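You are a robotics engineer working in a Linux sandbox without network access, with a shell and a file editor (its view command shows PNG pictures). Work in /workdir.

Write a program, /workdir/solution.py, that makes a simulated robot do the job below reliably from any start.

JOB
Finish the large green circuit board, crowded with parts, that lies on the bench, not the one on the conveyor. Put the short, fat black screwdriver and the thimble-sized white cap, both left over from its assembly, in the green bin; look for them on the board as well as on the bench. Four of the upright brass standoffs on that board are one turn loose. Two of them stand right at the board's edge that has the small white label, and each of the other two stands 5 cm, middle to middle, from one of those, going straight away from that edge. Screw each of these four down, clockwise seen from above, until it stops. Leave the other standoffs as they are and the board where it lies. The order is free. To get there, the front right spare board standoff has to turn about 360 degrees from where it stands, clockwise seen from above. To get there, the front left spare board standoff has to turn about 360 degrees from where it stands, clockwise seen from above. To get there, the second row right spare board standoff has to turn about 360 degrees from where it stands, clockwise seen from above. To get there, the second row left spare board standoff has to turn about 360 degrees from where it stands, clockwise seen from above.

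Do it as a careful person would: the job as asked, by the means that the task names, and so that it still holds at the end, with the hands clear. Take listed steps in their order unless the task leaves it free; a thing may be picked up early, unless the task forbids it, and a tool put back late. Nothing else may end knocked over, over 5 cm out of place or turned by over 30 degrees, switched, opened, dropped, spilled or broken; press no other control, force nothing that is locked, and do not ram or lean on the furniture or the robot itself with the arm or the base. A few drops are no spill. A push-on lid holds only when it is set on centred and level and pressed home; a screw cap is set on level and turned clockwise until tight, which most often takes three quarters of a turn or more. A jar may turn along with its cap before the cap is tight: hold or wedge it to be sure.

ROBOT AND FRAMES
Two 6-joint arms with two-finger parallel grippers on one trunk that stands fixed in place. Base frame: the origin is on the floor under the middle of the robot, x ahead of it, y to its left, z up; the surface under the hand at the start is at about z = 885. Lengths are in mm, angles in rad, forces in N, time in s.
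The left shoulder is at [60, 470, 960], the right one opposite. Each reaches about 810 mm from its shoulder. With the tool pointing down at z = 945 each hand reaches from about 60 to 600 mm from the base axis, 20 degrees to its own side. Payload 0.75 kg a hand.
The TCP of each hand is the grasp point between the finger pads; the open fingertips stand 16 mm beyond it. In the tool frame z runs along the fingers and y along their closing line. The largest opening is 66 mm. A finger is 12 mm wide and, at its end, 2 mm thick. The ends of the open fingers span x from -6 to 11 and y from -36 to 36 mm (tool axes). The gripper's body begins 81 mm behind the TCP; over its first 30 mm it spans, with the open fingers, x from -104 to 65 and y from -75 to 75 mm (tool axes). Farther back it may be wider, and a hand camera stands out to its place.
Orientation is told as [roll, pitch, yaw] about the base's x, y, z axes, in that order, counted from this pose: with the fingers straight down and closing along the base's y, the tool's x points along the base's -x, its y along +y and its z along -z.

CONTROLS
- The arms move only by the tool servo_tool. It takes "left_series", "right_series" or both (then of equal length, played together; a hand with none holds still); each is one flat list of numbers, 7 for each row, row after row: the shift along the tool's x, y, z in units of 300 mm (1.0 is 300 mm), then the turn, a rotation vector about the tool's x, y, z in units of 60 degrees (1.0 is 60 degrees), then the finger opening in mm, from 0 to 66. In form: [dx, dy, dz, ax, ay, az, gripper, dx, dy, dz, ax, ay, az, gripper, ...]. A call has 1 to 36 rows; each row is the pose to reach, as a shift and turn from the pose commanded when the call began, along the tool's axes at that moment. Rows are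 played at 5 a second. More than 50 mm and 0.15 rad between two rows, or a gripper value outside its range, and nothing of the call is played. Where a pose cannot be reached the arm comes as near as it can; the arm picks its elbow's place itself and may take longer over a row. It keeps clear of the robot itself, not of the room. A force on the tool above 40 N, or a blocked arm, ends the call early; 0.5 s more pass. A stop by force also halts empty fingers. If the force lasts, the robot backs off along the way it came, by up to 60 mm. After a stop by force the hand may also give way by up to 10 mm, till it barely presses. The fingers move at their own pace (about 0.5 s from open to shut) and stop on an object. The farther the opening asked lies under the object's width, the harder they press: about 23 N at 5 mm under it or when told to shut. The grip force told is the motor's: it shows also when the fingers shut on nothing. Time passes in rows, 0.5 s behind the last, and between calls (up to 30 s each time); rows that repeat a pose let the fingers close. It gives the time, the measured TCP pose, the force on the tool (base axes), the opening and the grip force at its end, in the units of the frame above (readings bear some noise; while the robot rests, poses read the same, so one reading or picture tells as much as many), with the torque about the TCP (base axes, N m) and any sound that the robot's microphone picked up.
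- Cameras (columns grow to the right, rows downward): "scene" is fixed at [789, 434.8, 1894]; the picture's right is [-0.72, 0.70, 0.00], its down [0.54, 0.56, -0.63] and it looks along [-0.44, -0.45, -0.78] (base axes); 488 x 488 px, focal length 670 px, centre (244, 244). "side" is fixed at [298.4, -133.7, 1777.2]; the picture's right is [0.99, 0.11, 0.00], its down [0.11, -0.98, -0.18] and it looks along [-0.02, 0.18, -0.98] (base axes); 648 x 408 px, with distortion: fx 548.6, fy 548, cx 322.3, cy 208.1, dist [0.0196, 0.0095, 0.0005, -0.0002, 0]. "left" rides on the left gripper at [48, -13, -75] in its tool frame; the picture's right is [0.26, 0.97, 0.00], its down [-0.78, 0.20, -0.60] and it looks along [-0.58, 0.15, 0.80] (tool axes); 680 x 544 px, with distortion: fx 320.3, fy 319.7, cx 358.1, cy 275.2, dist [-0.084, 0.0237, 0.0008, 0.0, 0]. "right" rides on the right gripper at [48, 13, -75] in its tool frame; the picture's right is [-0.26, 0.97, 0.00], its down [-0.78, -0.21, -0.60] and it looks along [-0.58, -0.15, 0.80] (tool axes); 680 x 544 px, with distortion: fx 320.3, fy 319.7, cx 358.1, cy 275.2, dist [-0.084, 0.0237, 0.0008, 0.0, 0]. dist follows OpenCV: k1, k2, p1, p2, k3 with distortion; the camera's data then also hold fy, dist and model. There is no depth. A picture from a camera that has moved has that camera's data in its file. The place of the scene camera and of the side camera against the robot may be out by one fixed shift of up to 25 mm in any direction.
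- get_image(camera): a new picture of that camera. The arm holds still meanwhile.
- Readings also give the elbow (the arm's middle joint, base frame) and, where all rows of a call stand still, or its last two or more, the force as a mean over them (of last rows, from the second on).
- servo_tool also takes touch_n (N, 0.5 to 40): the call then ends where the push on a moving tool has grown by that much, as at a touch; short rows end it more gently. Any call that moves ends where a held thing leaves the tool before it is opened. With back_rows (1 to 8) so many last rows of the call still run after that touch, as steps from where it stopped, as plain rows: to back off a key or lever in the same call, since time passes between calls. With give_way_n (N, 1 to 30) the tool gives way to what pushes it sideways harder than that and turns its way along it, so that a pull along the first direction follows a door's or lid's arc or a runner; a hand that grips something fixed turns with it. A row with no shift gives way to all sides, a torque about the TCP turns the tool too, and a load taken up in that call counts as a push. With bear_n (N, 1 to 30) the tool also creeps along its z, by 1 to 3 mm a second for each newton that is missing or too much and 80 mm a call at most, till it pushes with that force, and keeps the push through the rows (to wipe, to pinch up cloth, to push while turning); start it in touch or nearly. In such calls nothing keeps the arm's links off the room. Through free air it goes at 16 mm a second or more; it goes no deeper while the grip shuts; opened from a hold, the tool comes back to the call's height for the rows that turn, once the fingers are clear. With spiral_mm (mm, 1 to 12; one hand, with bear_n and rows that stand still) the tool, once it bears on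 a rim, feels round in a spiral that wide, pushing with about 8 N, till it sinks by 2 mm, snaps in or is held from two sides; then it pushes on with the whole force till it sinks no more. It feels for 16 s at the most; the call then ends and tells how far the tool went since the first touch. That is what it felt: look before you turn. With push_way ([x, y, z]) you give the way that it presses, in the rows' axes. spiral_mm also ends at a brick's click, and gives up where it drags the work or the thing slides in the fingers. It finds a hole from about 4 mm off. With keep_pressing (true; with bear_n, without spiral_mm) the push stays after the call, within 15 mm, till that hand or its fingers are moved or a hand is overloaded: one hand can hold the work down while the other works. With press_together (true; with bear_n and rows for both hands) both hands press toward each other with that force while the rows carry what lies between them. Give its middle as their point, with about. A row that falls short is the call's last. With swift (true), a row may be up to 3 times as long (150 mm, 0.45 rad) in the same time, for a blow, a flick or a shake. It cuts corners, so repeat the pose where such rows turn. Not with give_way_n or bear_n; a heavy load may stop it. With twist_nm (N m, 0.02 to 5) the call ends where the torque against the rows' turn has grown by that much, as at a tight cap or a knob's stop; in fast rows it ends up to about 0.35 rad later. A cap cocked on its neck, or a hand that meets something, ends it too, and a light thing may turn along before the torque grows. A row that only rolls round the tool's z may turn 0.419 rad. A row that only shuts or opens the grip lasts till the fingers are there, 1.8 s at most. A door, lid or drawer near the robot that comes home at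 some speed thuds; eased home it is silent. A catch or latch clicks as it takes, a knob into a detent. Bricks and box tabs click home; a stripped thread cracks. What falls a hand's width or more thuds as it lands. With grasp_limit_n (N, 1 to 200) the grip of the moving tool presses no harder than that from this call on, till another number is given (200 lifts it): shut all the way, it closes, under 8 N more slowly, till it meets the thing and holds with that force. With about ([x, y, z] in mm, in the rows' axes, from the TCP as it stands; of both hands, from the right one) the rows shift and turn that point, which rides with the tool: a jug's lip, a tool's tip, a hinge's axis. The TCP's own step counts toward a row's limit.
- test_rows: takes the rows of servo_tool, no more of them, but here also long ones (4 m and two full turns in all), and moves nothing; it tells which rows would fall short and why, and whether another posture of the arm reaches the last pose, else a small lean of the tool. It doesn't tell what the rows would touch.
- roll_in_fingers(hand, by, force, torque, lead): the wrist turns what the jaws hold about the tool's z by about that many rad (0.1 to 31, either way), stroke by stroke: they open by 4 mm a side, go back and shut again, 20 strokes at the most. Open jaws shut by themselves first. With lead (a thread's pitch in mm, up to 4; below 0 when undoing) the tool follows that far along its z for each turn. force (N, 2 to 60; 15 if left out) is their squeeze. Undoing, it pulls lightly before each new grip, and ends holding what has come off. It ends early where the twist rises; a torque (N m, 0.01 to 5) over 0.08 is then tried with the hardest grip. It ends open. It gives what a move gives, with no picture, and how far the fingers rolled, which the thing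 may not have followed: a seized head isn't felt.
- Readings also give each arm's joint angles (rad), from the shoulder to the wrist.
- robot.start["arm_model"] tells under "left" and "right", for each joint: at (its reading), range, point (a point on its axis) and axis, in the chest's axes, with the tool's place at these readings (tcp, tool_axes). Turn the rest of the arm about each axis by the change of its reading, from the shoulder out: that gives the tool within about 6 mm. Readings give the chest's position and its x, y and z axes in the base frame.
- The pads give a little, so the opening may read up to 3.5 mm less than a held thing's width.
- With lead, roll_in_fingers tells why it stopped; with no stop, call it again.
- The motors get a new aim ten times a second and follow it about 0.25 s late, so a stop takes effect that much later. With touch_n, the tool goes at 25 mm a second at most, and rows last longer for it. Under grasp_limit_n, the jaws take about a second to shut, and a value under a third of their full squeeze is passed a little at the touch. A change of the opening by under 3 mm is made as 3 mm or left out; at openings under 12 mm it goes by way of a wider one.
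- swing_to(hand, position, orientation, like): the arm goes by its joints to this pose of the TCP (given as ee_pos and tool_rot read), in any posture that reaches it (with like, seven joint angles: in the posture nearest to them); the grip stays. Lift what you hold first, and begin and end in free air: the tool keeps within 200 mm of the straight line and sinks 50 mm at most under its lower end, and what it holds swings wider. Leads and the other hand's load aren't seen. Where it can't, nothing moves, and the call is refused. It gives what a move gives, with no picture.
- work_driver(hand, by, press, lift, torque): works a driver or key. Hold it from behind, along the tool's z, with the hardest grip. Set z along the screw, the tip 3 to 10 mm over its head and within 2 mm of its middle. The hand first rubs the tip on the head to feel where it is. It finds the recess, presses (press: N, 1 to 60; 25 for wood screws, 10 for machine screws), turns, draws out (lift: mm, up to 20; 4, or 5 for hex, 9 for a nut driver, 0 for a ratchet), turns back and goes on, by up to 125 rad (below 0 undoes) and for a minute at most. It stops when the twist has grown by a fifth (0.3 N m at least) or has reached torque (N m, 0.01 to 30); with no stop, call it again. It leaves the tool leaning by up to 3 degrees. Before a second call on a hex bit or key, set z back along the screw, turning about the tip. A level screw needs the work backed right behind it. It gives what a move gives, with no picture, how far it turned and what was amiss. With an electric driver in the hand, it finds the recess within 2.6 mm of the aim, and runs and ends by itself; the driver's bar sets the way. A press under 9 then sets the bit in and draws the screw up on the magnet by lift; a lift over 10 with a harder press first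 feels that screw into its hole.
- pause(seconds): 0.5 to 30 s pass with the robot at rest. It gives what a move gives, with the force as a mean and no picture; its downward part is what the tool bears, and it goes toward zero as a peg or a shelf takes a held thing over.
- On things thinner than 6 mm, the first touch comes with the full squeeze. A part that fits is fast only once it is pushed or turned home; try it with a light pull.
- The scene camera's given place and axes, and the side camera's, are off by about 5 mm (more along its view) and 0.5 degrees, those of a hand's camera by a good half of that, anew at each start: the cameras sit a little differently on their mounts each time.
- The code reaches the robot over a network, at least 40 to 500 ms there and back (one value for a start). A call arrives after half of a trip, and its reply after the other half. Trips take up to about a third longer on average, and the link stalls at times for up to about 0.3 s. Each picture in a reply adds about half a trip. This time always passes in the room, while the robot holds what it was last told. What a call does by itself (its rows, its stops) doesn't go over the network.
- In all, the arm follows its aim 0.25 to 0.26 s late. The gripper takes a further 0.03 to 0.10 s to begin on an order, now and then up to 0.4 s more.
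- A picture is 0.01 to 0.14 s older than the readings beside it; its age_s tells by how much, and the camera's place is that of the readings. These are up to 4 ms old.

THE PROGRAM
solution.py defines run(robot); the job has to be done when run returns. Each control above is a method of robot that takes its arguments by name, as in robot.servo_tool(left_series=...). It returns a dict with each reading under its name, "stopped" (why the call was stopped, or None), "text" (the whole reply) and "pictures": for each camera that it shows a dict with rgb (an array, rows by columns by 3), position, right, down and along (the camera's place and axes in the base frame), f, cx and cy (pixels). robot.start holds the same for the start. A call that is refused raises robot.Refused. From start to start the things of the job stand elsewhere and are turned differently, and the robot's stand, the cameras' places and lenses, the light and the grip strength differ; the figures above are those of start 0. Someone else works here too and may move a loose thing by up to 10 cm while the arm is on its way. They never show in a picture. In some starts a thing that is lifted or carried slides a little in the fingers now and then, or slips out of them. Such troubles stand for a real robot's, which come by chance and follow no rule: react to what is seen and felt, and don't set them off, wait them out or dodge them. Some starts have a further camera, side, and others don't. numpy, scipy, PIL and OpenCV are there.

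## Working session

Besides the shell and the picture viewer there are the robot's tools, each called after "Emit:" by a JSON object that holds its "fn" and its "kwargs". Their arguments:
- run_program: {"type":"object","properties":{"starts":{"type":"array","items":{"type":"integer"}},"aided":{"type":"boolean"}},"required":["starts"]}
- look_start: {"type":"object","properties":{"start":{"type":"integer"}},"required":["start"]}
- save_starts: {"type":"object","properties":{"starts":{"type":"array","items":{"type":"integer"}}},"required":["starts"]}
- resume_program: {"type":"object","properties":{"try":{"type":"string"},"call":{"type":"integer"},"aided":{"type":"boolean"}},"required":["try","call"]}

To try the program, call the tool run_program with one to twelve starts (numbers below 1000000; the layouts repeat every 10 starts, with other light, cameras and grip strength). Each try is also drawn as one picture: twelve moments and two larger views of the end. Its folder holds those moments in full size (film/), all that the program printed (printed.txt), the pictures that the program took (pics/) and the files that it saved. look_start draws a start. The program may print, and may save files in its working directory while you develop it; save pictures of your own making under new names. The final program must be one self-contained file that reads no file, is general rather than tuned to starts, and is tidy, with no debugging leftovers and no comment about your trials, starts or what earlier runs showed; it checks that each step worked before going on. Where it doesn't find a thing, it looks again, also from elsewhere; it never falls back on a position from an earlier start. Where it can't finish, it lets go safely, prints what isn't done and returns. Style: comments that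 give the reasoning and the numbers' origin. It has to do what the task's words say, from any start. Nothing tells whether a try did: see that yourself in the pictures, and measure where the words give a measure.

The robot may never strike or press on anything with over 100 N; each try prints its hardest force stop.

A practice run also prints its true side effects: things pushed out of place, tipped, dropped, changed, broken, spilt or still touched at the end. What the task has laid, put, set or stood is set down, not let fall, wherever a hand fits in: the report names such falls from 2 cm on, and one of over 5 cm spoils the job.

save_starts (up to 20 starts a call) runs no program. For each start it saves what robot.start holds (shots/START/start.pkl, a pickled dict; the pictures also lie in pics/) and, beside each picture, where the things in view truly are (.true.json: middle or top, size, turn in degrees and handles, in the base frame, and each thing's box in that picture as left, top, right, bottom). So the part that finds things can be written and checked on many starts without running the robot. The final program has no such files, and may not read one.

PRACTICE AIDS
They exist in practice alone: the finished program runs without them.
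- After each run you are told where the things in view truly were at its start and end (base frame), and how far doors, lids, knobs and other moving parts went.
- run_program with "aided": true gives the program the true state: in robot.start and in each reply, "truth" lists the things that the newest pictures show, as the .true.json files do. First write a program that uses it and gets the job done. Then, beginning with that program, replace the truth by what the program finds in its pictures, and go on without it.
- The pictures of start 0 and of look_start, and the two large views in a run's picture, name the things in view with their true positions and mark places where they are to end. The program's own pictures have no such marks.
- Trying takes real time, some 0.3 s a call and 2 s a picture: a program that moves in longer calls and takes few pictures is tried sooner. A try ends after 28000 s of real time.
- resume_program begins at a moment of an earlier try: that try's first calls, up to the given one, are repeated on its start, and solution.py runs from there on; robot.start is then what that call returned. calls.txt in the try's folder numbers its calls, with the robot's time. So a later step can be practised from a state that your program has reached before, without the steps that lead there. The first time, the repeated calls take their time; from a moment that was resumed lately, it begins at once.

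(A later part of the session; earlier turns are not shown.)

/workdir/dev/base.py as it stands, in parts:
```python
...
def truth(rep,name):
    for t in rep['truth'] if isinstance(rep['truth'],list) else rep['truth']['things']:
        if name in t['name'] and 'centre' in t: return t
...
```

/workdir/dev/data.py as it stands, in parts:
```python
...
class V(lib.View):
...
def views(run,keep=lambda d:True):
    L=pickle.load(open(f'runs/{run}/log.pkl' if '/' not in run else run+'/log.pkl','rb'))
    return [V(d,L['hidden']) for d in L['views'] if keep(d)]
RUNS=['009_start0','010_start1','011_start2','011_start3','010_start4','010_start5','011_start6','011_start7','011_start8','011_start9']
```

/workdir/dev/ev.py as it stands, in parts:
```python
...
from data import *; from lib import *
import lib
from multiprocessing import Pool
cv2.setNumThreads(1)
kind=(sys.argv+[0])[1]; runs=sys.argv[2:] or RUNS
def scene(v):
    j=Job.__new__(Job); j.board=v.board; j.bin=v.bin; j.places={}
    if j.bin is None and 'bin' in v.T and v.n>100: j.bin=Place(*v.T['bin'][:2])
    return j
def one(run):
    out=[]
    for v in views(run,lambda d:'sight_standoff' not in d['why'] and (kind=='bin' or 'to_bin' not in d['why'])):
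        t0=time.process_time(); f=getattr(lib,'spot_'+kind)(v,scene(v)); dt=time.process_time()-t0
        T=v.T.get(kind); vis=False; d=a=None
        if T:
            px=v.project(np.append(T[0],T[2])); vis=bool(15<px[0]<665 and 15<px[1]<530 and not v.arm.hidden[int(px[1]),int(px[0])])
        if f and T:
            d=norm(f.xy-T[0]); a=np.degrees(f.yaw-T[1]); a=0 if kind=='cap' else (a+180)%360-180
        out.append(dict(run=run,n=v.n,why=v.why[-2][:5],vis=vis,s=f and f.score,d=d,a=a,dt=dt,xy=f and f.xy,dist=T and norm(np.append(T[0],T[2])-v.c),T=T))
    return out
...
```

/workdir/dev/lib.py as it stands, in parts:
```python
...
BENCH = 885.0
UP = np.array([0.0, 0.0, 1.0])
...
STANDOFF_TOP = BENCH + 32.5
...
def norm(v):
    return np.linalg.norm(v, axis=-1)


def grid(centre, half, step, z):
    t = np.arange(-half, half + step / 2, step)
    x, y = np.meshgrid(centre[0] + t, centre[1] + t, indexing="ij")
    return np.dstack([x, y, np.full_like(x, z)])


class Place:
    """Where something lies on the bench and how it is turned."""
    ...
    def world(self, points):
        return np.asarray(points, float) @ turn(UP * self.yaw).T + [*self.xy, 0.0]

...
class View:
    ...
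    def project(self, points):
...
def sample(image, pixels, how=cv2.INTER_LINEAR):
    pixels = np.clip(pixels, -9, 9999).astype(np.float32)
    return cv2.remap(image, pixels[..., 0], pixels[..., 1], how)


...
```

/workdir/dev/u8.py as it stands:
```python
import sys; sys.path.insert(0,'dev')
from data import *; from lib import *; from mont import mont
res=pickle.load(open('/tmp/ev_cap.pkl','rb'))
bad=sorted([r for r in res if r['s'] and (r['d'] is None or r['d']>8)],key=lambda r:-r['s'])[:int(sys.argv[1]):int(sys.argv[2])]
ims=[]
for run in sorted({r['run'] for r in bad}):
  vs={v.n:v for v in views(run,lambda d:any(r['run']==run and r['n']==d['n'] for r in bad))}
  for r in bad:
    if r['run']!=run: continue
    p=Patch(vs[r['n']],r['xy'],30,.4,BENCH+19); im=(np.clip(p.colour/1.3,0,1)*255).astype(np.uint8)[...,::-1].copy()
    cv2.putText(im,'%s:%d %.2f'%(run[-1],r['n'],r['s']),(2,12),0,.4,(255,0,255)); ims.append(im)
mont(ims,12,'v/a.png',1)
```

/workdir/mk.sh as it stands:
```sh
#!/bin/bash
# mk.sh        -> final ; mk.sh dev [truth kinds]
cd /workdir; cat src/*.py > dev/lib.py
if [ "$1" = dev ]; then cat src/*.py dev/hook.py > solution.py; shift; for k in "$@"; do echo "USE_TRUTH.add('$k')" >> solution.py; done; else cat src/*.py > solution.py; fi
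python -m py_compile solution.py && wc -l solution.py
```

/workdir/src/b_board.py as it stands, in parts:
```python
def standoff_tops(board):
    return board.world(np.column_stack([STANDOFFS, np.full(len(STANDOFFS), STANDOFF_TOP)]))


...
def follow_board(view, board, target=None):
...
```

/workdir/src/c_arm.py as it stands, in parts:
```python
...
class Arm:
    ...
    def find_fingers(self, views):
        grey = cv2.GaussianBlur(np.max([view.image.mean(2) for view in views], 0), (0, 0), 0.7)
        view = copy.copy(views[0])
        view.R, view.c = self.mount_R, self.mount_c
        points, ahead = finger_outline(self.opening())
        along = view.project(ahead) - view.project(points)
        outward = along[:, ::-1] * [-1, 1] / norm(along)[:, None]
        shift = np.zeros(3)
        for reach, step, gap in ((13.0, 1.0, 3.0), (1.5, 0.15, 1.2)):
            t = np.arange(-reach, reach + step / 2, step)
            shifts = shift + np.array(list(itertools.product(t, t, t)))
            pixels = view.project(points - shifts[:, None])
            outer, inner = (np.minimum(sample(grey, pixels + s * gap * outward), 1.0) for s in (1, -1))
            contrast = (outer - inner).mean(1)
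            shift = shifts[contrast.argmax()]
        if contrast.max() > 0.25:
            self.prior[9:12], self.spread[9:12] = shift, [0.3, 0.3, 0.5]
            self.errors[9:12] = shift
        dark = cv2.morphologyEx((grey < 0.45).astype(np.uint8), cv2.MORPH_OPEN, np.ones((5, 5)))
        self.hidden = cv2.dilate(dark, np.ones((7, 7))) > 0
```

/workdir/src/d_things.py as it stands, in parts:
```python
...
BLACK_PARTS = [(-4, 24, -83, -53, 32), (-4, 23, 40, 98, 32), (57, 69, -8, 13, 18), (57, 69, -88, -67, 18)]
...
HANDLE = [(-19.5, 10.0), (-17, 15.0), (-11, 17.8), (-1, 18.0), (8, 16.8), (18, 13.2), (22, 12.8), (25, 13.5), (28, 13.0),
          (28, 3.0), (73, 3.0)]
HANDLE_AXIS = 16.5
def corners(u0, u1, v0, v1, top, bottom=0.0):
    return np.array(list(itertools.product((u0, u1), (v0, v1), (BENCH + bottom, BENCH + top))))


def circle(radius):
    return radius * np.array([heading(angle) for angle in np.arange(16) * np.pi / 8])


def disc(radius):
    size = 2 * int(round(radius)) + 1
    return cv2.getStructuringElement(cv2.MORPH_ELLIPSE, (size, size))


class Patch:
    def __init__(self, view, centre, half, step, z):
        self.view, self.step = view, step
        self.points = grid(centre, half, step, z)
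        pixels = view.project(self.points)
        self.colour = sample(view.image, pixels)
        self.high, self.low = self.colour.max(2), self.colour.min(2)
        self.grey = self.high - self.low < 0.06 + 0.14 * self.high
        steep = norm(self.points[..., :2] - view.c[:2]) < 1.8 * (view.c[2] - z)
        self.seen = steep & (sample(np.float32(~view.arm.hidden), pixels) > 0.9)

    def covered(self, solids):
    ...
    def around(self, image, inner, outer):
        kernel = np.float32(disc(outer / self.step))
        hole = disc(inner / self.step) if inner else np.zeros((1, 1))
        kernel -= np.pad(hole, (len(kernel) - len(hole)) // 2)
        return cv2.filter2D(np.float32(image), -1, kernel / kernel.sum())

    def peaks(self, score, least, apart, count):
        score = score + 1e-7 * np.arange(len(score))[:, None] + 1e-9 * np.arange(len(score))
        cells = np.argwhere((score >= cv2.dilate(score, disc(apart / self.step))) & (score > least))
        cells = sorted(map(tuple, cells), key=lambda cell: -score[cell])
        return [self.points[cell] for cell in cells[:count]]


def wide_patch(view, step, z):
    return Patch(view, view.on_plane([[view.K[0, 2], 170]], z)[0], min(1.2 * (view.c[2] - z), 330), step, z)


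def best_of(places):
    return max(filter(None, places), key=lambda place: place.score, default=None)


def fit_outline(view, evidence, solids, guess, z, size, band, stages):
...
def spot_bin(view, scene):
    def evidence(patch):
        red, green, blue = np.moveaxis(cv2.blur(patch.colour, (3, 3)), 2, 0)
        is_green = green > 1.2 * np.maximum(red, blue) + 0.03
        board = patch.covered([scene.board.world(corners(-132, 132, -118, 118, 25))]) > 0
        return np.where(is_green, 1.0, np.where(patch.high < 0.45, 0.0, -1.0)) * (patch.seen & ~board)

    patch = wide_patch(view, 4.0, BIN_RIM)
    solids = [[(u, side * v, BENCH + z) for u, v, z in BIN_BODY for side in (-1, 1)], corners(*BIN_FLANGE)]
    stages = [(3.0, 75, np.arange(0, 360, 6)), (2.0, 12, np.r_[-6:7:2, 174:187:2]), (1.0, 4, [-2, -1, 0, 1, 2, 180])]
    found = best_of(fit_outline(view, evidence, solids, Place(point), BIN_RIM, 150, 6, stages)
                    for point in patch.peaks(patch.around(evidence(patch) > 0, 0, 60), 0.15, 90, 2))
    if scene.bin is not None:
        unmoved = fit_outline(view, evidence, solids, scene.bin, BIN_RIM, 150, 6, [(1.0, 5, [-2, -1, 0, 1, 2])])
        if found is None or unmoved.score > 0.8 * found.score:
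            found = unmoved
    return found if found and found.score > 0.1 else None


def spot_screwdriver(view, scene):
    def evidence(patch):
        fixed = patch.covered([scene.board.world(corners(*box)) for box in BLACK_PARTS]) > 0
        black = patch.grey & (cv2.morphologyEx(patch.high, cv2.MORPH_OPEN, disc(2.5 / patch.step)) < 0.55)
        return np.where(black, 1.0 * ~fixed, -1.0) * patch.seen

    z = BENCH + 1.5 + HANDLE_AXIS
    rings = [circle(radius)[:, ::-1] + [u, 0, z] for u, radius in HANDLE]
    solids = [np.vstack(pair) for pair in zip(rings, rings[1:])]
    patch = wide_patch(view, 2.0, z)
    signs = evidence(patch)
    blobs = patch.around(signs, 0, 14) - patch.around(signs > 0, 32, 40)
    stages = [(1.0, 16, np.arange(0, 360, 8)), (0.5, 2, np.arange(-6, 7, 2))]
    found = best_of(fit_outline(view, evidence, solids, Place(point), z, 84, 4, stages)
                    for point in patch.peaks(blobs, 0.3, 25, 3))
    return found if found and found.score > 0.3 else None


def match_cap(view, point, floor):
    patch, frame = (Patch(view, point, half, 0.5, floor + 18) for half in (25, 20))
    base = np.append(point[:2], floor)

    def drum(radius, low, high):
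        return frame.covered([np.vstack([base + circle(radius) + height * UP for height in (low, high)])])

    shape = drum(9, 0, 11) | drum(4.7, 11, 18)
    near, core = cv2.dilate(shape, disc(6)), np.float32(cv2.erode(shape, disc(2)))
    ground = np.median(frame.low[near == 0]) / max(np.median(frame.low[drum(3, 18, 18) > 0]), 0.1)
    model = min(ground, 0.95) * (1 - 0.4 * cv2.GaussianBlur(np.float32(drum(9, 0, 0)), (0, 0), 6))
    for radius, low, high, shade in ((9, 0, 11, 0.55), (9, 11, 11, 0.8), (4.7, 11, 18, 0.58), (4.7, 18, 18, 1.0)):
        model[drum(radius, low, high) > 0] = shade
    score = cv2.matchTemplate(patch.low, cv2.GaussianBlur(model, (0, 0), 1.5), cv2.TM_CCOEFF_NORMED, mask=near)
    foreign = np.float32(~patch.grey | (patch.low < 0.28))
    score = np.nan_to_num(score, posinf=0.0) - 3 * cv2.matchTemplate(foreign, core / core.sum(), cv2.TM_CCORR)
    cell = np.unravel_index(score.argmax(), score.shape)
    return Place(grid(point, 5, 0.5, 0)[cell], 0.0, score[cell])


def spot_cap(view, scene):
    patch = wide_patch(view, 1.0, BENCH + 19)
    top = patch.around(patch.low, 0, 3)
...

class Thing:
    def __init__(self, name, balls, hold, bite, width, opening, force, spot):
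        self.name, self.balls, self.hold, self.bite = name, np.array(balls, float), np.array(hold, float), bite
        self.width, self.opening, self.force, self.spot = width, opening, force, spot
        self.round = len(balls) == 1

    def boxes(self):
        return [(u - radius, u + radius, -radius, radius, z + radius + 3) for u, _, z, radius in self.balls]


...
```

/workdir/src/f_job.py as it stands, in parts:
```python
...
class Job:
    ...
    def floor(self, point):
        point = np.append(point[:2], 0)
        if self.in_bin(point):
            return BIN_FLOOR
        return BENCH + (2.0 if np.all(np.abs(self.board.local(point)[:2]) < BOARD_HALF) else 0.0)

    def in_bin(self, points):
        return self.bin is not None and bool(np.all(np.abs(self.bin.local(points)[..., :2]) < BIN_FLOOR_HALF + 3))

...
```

View /workdir/v/a.png

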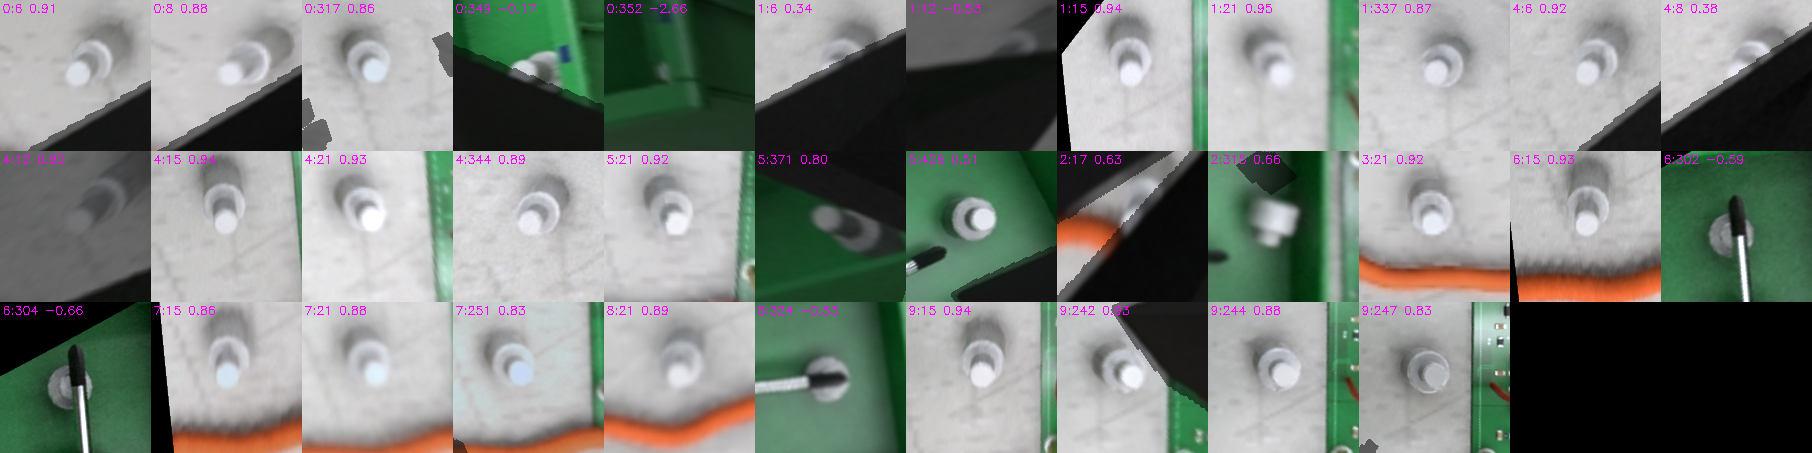

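```bash
cd /workdir; python - <<'E'
s=open('src/d_things.py').read()
a=s.index("def spot_screwdriver"); b=s.index("class Thing")
s=s[:a]+'''def spot_screwdriver(view, scene):
    def evidence(patch, gleam=0.0):
        fixed = patch.covered([scene.board.world(corners(*box)) for box in BLACK_PARTS]) > 0
        light = cv2.morphologyEx(patch.high, cv2.MORPH_OPEN, disc(gleam / patch.step))
        return np.where(patch.grey & (light < 0.52), 1.0 * ~fixed, -1.0) * patch.seen

    def fit(point):
        stages = [(1.0, 16, np.arange(0, 360, 8)), (0.5, 2, np.arange(-6, 7, 2))]
        whole = fit_outline(view, lambda patch: evidence(patch, 2.5), solids, Place(point), z, 84, 4, stages)
        handle = fit_outline(view, evidence, solids[:-1], whole, z, 50, 4, [(0.5, 2, [0])])
        return Place(handle.xy, handle.yaw, (handle.score + whole.score) / 2)

    z = BENCH + 1.5 + HANDLE_AXIS
    rings = [circle(radius)[:, ::-1] + [u, 0, z] for u, radius in HANDLE]
    solids = [np.vstack(pair) for pair in zip(rings, rings[1:])]
    patch = wide_patch(view, 2.0, z)
    signs = evidence(patch)
    blobs = patch.around(signs, 0, 14) - patch.around(signs > 0, 32, 40)
    return best_of(map(fit, patch.peaks(blobs * scene.reachable(patch.points), 0.3, 25, 3)), 0.35)


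def match_cap(view, point, floor):
    patch, frame = (Patch(view, point, half, 0.5, floor + 18) for half in (24, 20))
    base = np.append(point[:2], floor)

    def drum(radius, low, high):
        return frame.covered([np.vstack([base + circle(radius) + height * UP for height in (low, high)])])

    shape, top = drum(9, 0, 11) | drum(4.7, 11, 18), np.median(frame.low[drum(3, 18, 18) > 0])
    near, core = cv2.dilate(shape, disc(6)), np.float32(cv2.erode(shape, disc(2)))
    ground = min(np.median(frame.low[near == 0]) / top, 0.95)
    model = ground * (1 - 0.4 * cv2.GaussianBlur(np.float32(drum(9, 0, 0)), (0, 0), 6))
    side, shoulder = 0.3 + 0.3 * ground, 0.65 + 0.18 * ground
    for radius, low, high, shade in ((9, 0, 11, side), (9, 11, 11, shoulder), (4.7, 11, 18, 0.62), (4.7, 18, 18, 1.0)):
        model[drum(radius, low, high) > 0] = shade
    model = cv2.GaussianBlur(model, (0, 0), 1.5)
    likeness = np.nan_to_num(cv2.matchTemplate(patch.low, model, cv2.TM_CCOEFF_NORMED, mask=near), posinf=0.0)
    misfit = cv2.matchTemplate(patch.low * patch.grey / top, model, cv2.TM_SQDIFF, mask=core) / core.sum()
    score = likeness - 10 * misfit
    cell = np.unravel_index(score.argmax(), score.shape)
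    return Place(grid(point, 4, 0.5, 0)[cell], 0.0, score[cell])


def spot_cap(view, scene):
    patch = wide_patch(view, 1.0, BENCH + 19)
    pale = patch.grey & (patch.low > 0.4) & patch.seen
    top = np.maximum(patch.around(patch.low, 0, 3), 0.1)
    ring = patch.around(patch.low * pale, 5, 8) / np.maximum(patch.around(pale, 5, 8), 0.01)
    contrast = (1 - ring / top) * (patch.around(pale, 0, 7) > 0.8) * (top > 0.7) * scene.reachable(patch.points)
    return best_of((match_cap(view, point, scene.floor(point)) for point in patch.peaks(contrast, 0.07, 6, 30)), 0.4)


'''+s[b:]
s=s.replace("""def best_of(places):
    return max(filter(None, places), key=lambda place: place.score, default=None)
""","""def best_of(places, least=-np.inf):
    return max((place for place in places if place and place.score > least), key=lambda place: place.score, default=None)
""")
s=s.replace("    return found if found and found.score > 0.1 else None\n","    return best_of([found], 0.1)\n")
open('src/d_things.py','w').write(s)
s=open('src/f_job.py').read()
s=s.replace("""    def in_bin(self""","""    def reachable(self, points):
        return np.min([norm(points[..., :2] - arm.shoulder()[:2]) for arm in self.arms], 0) < 740

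    def in_bin(self""")
open('src/f_job.py','w').write(s)
s=open('src/c_arm.py').read()
s=s.replace("""        self.hidden = cv2.dilate(dark, np.ones((7, 7))) > 0
""","""        _, labels, stats, _ = cv2.connectedComponentsWithStats(dark)
        self.hidden = cv2.dilate(dark * (stats[labels, cv2.CC_STAT_AREA] > 5000), np.ones((7, 7))) > 0
""")
open('src/c_arm.py','w').write(s)
s=open('dev/ev.py').read()
s=s.replace("j.places={}\n","j.places={}; j.arms=[type('A',(),dict(shoulder=lambda s,y=y:np.array([60,y,960.])))() for y in(470,-470)]\n")
open('dev/ev.py','w').write(s)
s=open('dev/data.py').read()
s=s.replace("    return [V(d","""    for k,h in L['hidden'].items():
        if h is None: continue
        _,lab,st,_=cv2.connectedComponentsWithStats(np.uint8(h)); L['hidden'][k]=h&(st[lab,4]>5000)
    return [V(d""").replace("import lib\n","import lib,cv2\n")
open('dev/data.py','w').write(s)
E
./mk.sh dev; for k in screwdriver cap; do echo == $k; python dev/ev.py $k | cut -c1-500; done
```

```text
1164 solution.py
== screwdriver
time 0.37140590447196264 0.54915424
calib good 66 of vis 92 score [0.41 0.42 0.49] d [1.01 1.75 3.39] a [ 3.85  7.33 10.48]
searc good 53 of vis 60 score [0.4  0.5  0.64] d [1.97 3.71 5.41] a [2.44 5.92 8.44]
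stow good 14 of vis 15 score [0.41 0.46 0.59] d [1.85 2.99 3.94] a [1.8  3.59 4.7 ]
bad 14
   011_start9 12 calib vis s 0.43 d 8 a 152 [388.  38.]
   011_start3 12 calib vis s 0.43 d 8 a 153 [402.  45.]
   011_start6 12 calib vis s 0.42 d 8 a 155 [398.  79.]
   010_start1 12 calib vis s 0.39 d 10 a 138 [407. 131.]
   011_start9 242 searc - s 0.39 d 330 a -77 [702. -64.]
   010_start5 23 calib vis s 0.38 d 5 a 147 [416. 169.]
   010_start1 23 calib vis s 0.38 d 7 a 146 [407. 135.]
   011_start8 23 calib vis s 0.38 d 8 a 157 [445.  22.]
   011_start8 19 calib vis s 0.37 d 9 a 167 [445.  20.]
   010_start4 23 calib vis s 0.37 d 9 a 157 [463. 151.]
   010_start4 15 calib vis s 0.37 d 8 a 155 [465. 152.]
   011_start2 10 calib - s 0.36 d 422 a 165 [243. 458.]
   011_start2 15 calib vis s 0.36 d 17 a 145 [443.  85.]
   010_start1 19 calib vis s 0.35 d 8 a 146 [406. 135.]
missed [('0', 15, 'calib', 278), ('0', 19, 'calib', 214), ('0', 317, 'searc', 299), ('1', 17, 'calib', 268), ('2', 19, 'calib', 215), ('2', 23, 'calib', 226), ('3', 19, 'calib', 207), ('3', 249, 'searc', 289), ('3', 276, 'searc', 395), ('4', 19, 'calib', 215), ('4', 338, 'sweep', 545), ('5', 6, 'calib', 255), ('5', 19, 'calib', 205), ('6', 19, 'calib', 208), ('6', 241, 'searc', 284), ('6', 266, 'searc', 445), ('7', 23, 'calib', 231), ('7', 251, 'searc', 279), ('8', 21, 'calib', 351), ('8', 287, 
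== cap
time 0.23728686731775692 0.35737612999999957
calib good 34 of vis 41 score [0.7  0.82 0.89] d [0.59 1.38 2.65] a [0. 0. 0.]
searc good 68 of vis 73 score [0.56 0.78 0.87] d [1.76 3.38 4.35] a [0. 0. 0.]
stow good 12 of vis 16 score [0.7  0.79 0.8 ] d [1.8  3.63 3.67] a [0. 0. 0.]
sweep good 1 of vis 1 score [0.91 0.91 0.91] d [4.75 4.75 4.75] a [0. 0. 0.]
bad 17
   010_start1 333 searc - s 0.54 d 198 a 0 [628.  32.]
   010_start1 10 calib - s 0.52 d 428 a 0 [646. 371.]
   011_start2 15 calib - s 0.50 d 221 a 0 [474. 122.]
   011_start2 10 calib - s 0.49 d 456 a 0 [684. 334.]
   010_start5 10 calib - s 0.48 d 423 a 0 [669. 393.]
   011_start6 10 calib - s 0.47 d 426 a 0 [632. 322.]
   011_start7 17 calib - s 0.44 d 213 a 0 [322.  59.]
   011_start3 10 calib - s 0.44 d 536 a 0 [528. 410.]
   011_start9 10 calib - s 0.43 d 493 a 0 [521. 393.]
   010_start4 340 searc - s 0.42 d 216 a 0 [674. 140.]
   010_start4 10 calib - s 0.42 d 431 a 0 [675. 411.]
   011_start7 10 calib - s 0.42 d 511 a 0 [563. 465.]
   011_start8 10 calib - s 0.41 d 621 a 0 [541. 396.]
   011_start8 324 searc vis s 0.41 d 384 a 0 [665. -58.]
missed [('0', 349, 'searc', 322), ('0', 352, 'stow', 304), ('1', 6, 'calib', 307), ('1', 12, 'calib', 328), ('1', 375, 'stow', 437), ('2', 17, 'calib', 325), ('3', 23, 'calib', 248), ('4', 8, 'calib', 283), ('4', 12, 'calib', 335), ('4', 380, 'stow', 369), ('5', 371, 'stow', 301), ('6', 302, 'searc', 288), ('6', 304, 'searc', 197), ('7', 15, 'calib', 294), ('7', 251, 'searc', 209)]
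```

```bash
cd /workdir; python - <<'E'
s=open('src/d_things.py').read()
s=s.replace("self.grey = self.high - self.low < 0.06 + 0.14 * self.high","self.grey = (self.high - self.low < 0.06 + 0.14 * self.high) | (self.low > 0.85)")
s=s.replace("patch.peaks(contrast, 0.07, 6, 30)), 0.4)","patch.peaks(contrast, 0.07, 6, 30)), 0.6)")
s=s.replace("class Thing:","""def spot_fallen_cap(view, scene):
    patch = wide_patch(view, 1.0, BENCH + 9)
    light = np.uint8(np.clip(150 * patch.low, 0, 255))
    ratio = (light + 1.0) / (cv2.medianBlur(light, 41) + 1.0)
    pale = patch.grey & (patch.low > 0.38) & patch.seen
    green = patch.colour[..., 1] > 1.12 * patch.colour[..., ::2].max(2)
    odd = np.float32(pale & ((ratio < 0.86) | (ratio > 1.1)))
    filled = cv2.morphologyEx(odd, cv2.MORPH_CLOSE, disc(4)) * pale
    plain = (pale & (odd == 0) & (patch.low > 0.65)) | green
    score = patch.around(filled, 0, 10) * patch.around(plain & patch.seen, 16, 22) ** 2 * scene.reachable(patch.points)
    return best_of(Place(point, 0.0, score[tuple(np.int32(np.round(point - patch.points[0, 0]))[:2])]) for point in patch.peaks(score, 0.2, 10, 1))


class Thing:""")
open('src/d_things.py','w').write(s)
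s=open('dev/ev.py').read()
s=s.replace("getattr(lib,'spot_'+kind)","getattr(lib,'spot_'+KIND)").replace("def scene(v):","KIND=kind; kind='cap' if kind=='fallen_cap' else kind\ndef scene(v):")
open('dev/ev.py','w').write(s)
E
./mk.sh dev; for k in cap fallen_cap; do echo == $k; python dev/ev.py $k | cut -c1-600; done; python dev/u8.py 36 1
```

```text
1177 solution.py
== cap
time 0.2592946538084112 0.38706805899999974
calib good 34 of vis 41 score [0.7  0.82 0.89] d [0.59 1.38 2.65] a [0. 0. 0.]
searc good 66 of vis 73 score [0.61 0.79 0.87] d [1.64 3.41 4.35] a [0. 0. 0.]
stow good 12 of vis 16 score [0.7  0.79 0.8 ] d [1.8  3.63 3.67] a [0. 0. 0.]
sweep good 1 of vis 1 score [0.91 0.91 0.91] d [4.75 4.75 4.75] a [0. 0. 0.]
bad 0
missed [('0', 349, 'searc', 322), ('0', 352, 'stow', 304), ('1', 6, 'calib', 307), ('1', 12, 'calib', 328), ('1', 375, 'stow', 437), ('2', 17, 'calib', 325), ('2', 315, 'searc', 313), ('3', 23, 'calib', 248), ('4', 8, 'calib', 283), ('4', 12, 'calib', 335), ('4', 380, 'stow', 369), ('4', 435, 'searc', 219), ('5', 371, 'stow', 301), ('6', 302, 'searc', 288), ('6', 304, 'searc', 197), ('7', 15, 'calib', 294), ('7', 251, 'searc', 209), ('8', 324, 'searc', 299)]
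== fallen_cap
time 0.10965599108411213 0.19707844000000008
calib good 19 of vis 41 score [0.45 0.68 0.87] d [5.97 6.95 7.35] a [0. 0. 0.]
searc good 60 of vis 73 score [0.45 0.77 0.86] d [2.37 5.65 7.83] a [0. 0. 0.]
stow good 7 of vis 16 score [0.7  0.79 0.95] d [6.05 6.82 7.43] a [0. 0. 0.]
bad 127
   010_start4 348 stow vis s 0.99 d 12 a 0 [486.  11.]
   011_start6 244 stow vis s 0.96 d 9 a 0 [454. -75.]
   010_start4 21 calib vis s 0.94 d 8 a 0 [488.  14.]
   010_start5 335 searc vis s 0.94 d 9 a 0 [452.  21.]
   010_start1 341 stow vis s 0.93 d 10 a 0 [454. -55.]
   009_start0 317 searc vis s 0.93 d 8 a 0 [492. -76.]
   010_start5 338 stow vis s 0.91 d 11 a 0 [450.  21.]
   011_start7 15 calib vis s 0.91 d 9 a 0 [499. -43.]
   011_start7 254 stow vis s 0.90 d 9 a 0 [503. -50.]
   010_start4 23 calib vis s 0.90 d 11 a 0 [483.  19.]
   011_start7 23 calib vis s 0.89 d 11 a 0 [497. -43.]
   010_start5 333 searc vis s 0.88 d 10 a 0 [451.  21.]
   011_start7 251 searc vis s 0.87 d 9 a 0 [503. -50.]
   010_start5 23 calib vis s 0.87 d 10 a 0 [446.  26.]
missed []
```

View /workdir/v/a.png

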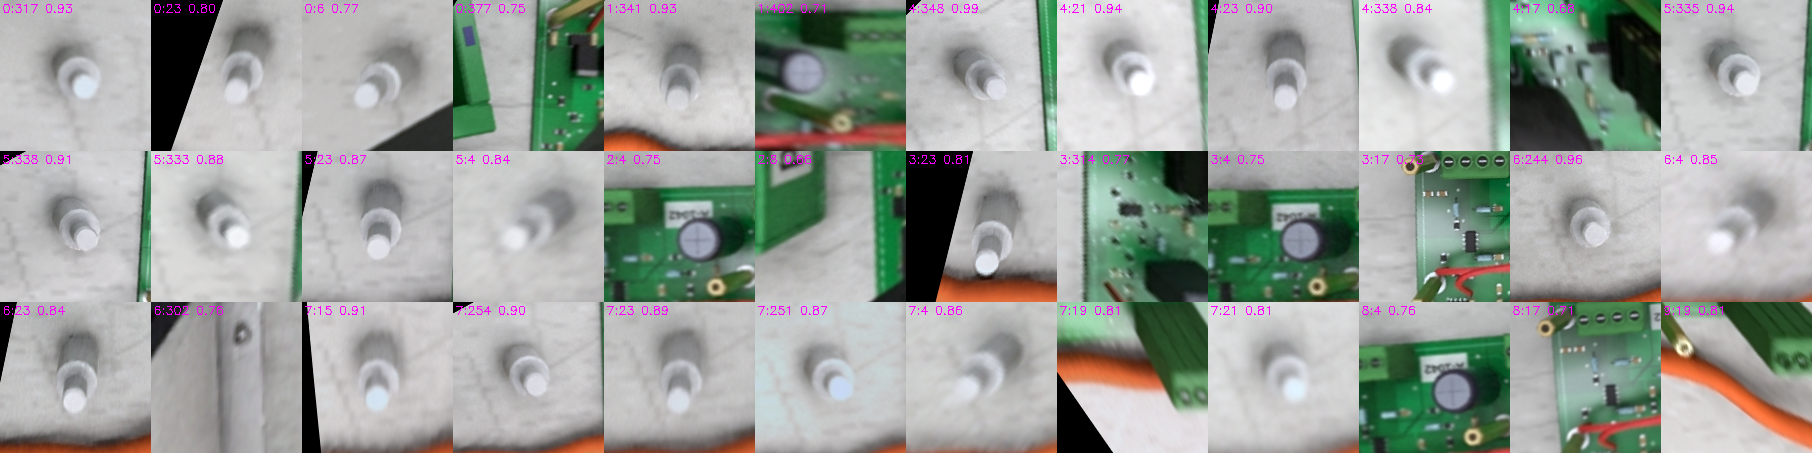

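```bash
cd /workdir; python - <<'E'
s=open('src/d_things.py').read()
a=s.index("def spot_fallen_cap"); b=s.index("class Thing:")
open('dev/fallen.txt','w').write(s[a:b]); s=s[:a]+s[b:]
open('src/d_things.py','w').write(s)
E
./mk.sh dev; cat > dev/u11.py <<'E'
import sys; sys.path.insert(0,'dev')
from data import *; from lib import *
from ev import scene
np.set_printoptions(precision=2,suppress=True,linewidth=200)
for n in (251,15):
    v=views(RUNS[7],lambda d:d['n']==n)[0]; xy=v.T['cap'][0]; m=match_cap(v,np.append(xy,0),BENCH); print(m.score,m.xy-xy)
    for d in (0,6.5,14):
        px=np.int32(v.project(np.append(m.xy+[0,d],BENCH+18))); print(v.rgb[px[1],px[0]],v.image[px[1],px[0]])
E
python dev/u11.py
```

```text
1164 solution.py
0.6989988088607788 [-1. -3.]
[253. 254. 253.] [1.01 1.1  1.24]
[249. 234. 210.] [1.   1.02 1.03]
[255. 244. 218.] [1.02 1.06 1.07]
0.7724186778068542 [0. 0.]
[255. 255. 243.] [1.09 1.16 1.25]
[243. 223. 200.] [1.03 1.02 1.03]
[235. 216. 192.] [1.   0.99 0.99]
```

```bash
cd /workdir; cat >> src/b_board.py <<'E'


def facet_stripes(view, top):
    across = np.cross(UP, view.c - top)
    across /= norm(across)
    side, depth = np.meshgrid(np.arange(-4.5, 4.6, 0.3), np.arange(1.5, 12, 1.0))
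    points = top + 3 * np.cross(across, UP) + side[..., None] * across - depth[..., None] * UP
    profile = sample(view.image, view.project(points), cv2.INTER_CUBIC).mean(0)
    return np.float32(np.diff(np.log(np.maximum(profile, 0.03)), axis=0))


def stripes_alike(before, after):
    return cv2.matchTemplate(before, after[2:-2], cv2.TM_CCORR_NORMED).max()
E
./mk.sh dev; cat > dev/u12.py <<'E'
import sys; sys.path.insert(0,'dev')
from data import *; from lib import *
np.set_printoptions(precision=2,suppress=True,linewidth=200)
N=['front right','front left','second row right','second row left']; res=[]
for run in ('010_start1','010_start2','010_start3','010_start4','010_start5','010_start8'):
  prev=None
  for v in views(run,lambda d:'sight_standoff' in d['why']):
    p,R=v.pose; tops=standoff_tops(v.board); k=norm(tops[:,:2]-p[:2]).argmin()
    f=follow_board(v,v.board,k)
    if f is None or p[2]>STANDOFF_TOP+15: prev=None; continue
    now=v.truth[N[k]]['now']; b=facet_stripes(v,f[1])
    if prev and prev[0]==k: res.append((now-prev[1],stripes_alike(prev[2],b),stripes_alike(prev[2],facet_stripes(v,prev[3]))))
    prev=k,now,b,f[1]
for lo,hi in ((-1,1),(27,33)):
    r=[x for x in res if lo<=x[0]<=hi]; print(lo,hi,len(r)); print(' own',np.sort([x[1] for x in r])); print(' same top',np.sort([x[2] for x in r]))
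E
python dev/u12.py
```

```text
1177 solution.py
-1 1 34
 own [0.69 0.7  0.71 0.84 0.84 0.85 0.87 0.88 0.91 0.92 0.93 0.94 0.94 0.95 0.95 0.95 0.97 0.97 0.97 0.97 0.97 0.98 0.98 0.98 0.98 0.98 0.99 0.99 0.99 0.99 0.99 0.99 0.99 0.99]
 same top [0.6  0.6  0.66 0.69 0.82 0.82 0.84 0.86 0.86 0.87 0.9  0.91 0.92 0.92 0.92 0.92 0.94 0.95 0.95 0.95 0.96 0.96 0.96 0.96 0.97 0.97 0.97 0.97 0.97 0.98 0.98 0.98 0.99 0.99]
27 33 70
 own [0.12 0.21 0.22 0.25 0.26 0.29 0.3  0.31 0.33 0.35 0.36 0.37 0.38 0.39 0.39 0.42 0.44 0.44 0.44 0.45 0.45 0.46 0.47 0.48 0.49 0.5  0.51 0.54 0.54 0.57 0.58 0.58 0.58 0.58 0.59 0.62 0.63 0.63 0.63
 0.65 0.66 0.66 0.66 0.67 0.67 0.67 0.68 0.69 0.7  0.7  0.71 0.71 0.72 0.72 0.72 0.73 0.73 0.73 0.73 0.74 0.74 0.75 0.75 0.77 0.78 0.8  0.8  0.83 0.84 0.86]
 same top [-0.02  0.09  0.21  0.24  0.25  0.25  0.29  0.34  0.35  0.36  0.36  0.36  0.38  0.38  0.4   0.4   0.43  0.43  0.43  0.45  0.46  0.46  0.47  0.47  0.47  0.47  0.48  0.48  0.5   0.5   0.5   0.54  0.55
  0.56  0.57  0.57  0.59  0.59  0.6   0.61  0.61  0.62  0.62  0.64  0.64  0.64  0.64  0.66  0.66  0.66  0.67  0.67  0.67  0.68  0.68  0.69  0.69  0.69  0.7   0.72  0.73  0.74  0.75  0.75  0.76  0.77
  0.78  0.81  0.84  0.85]
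```

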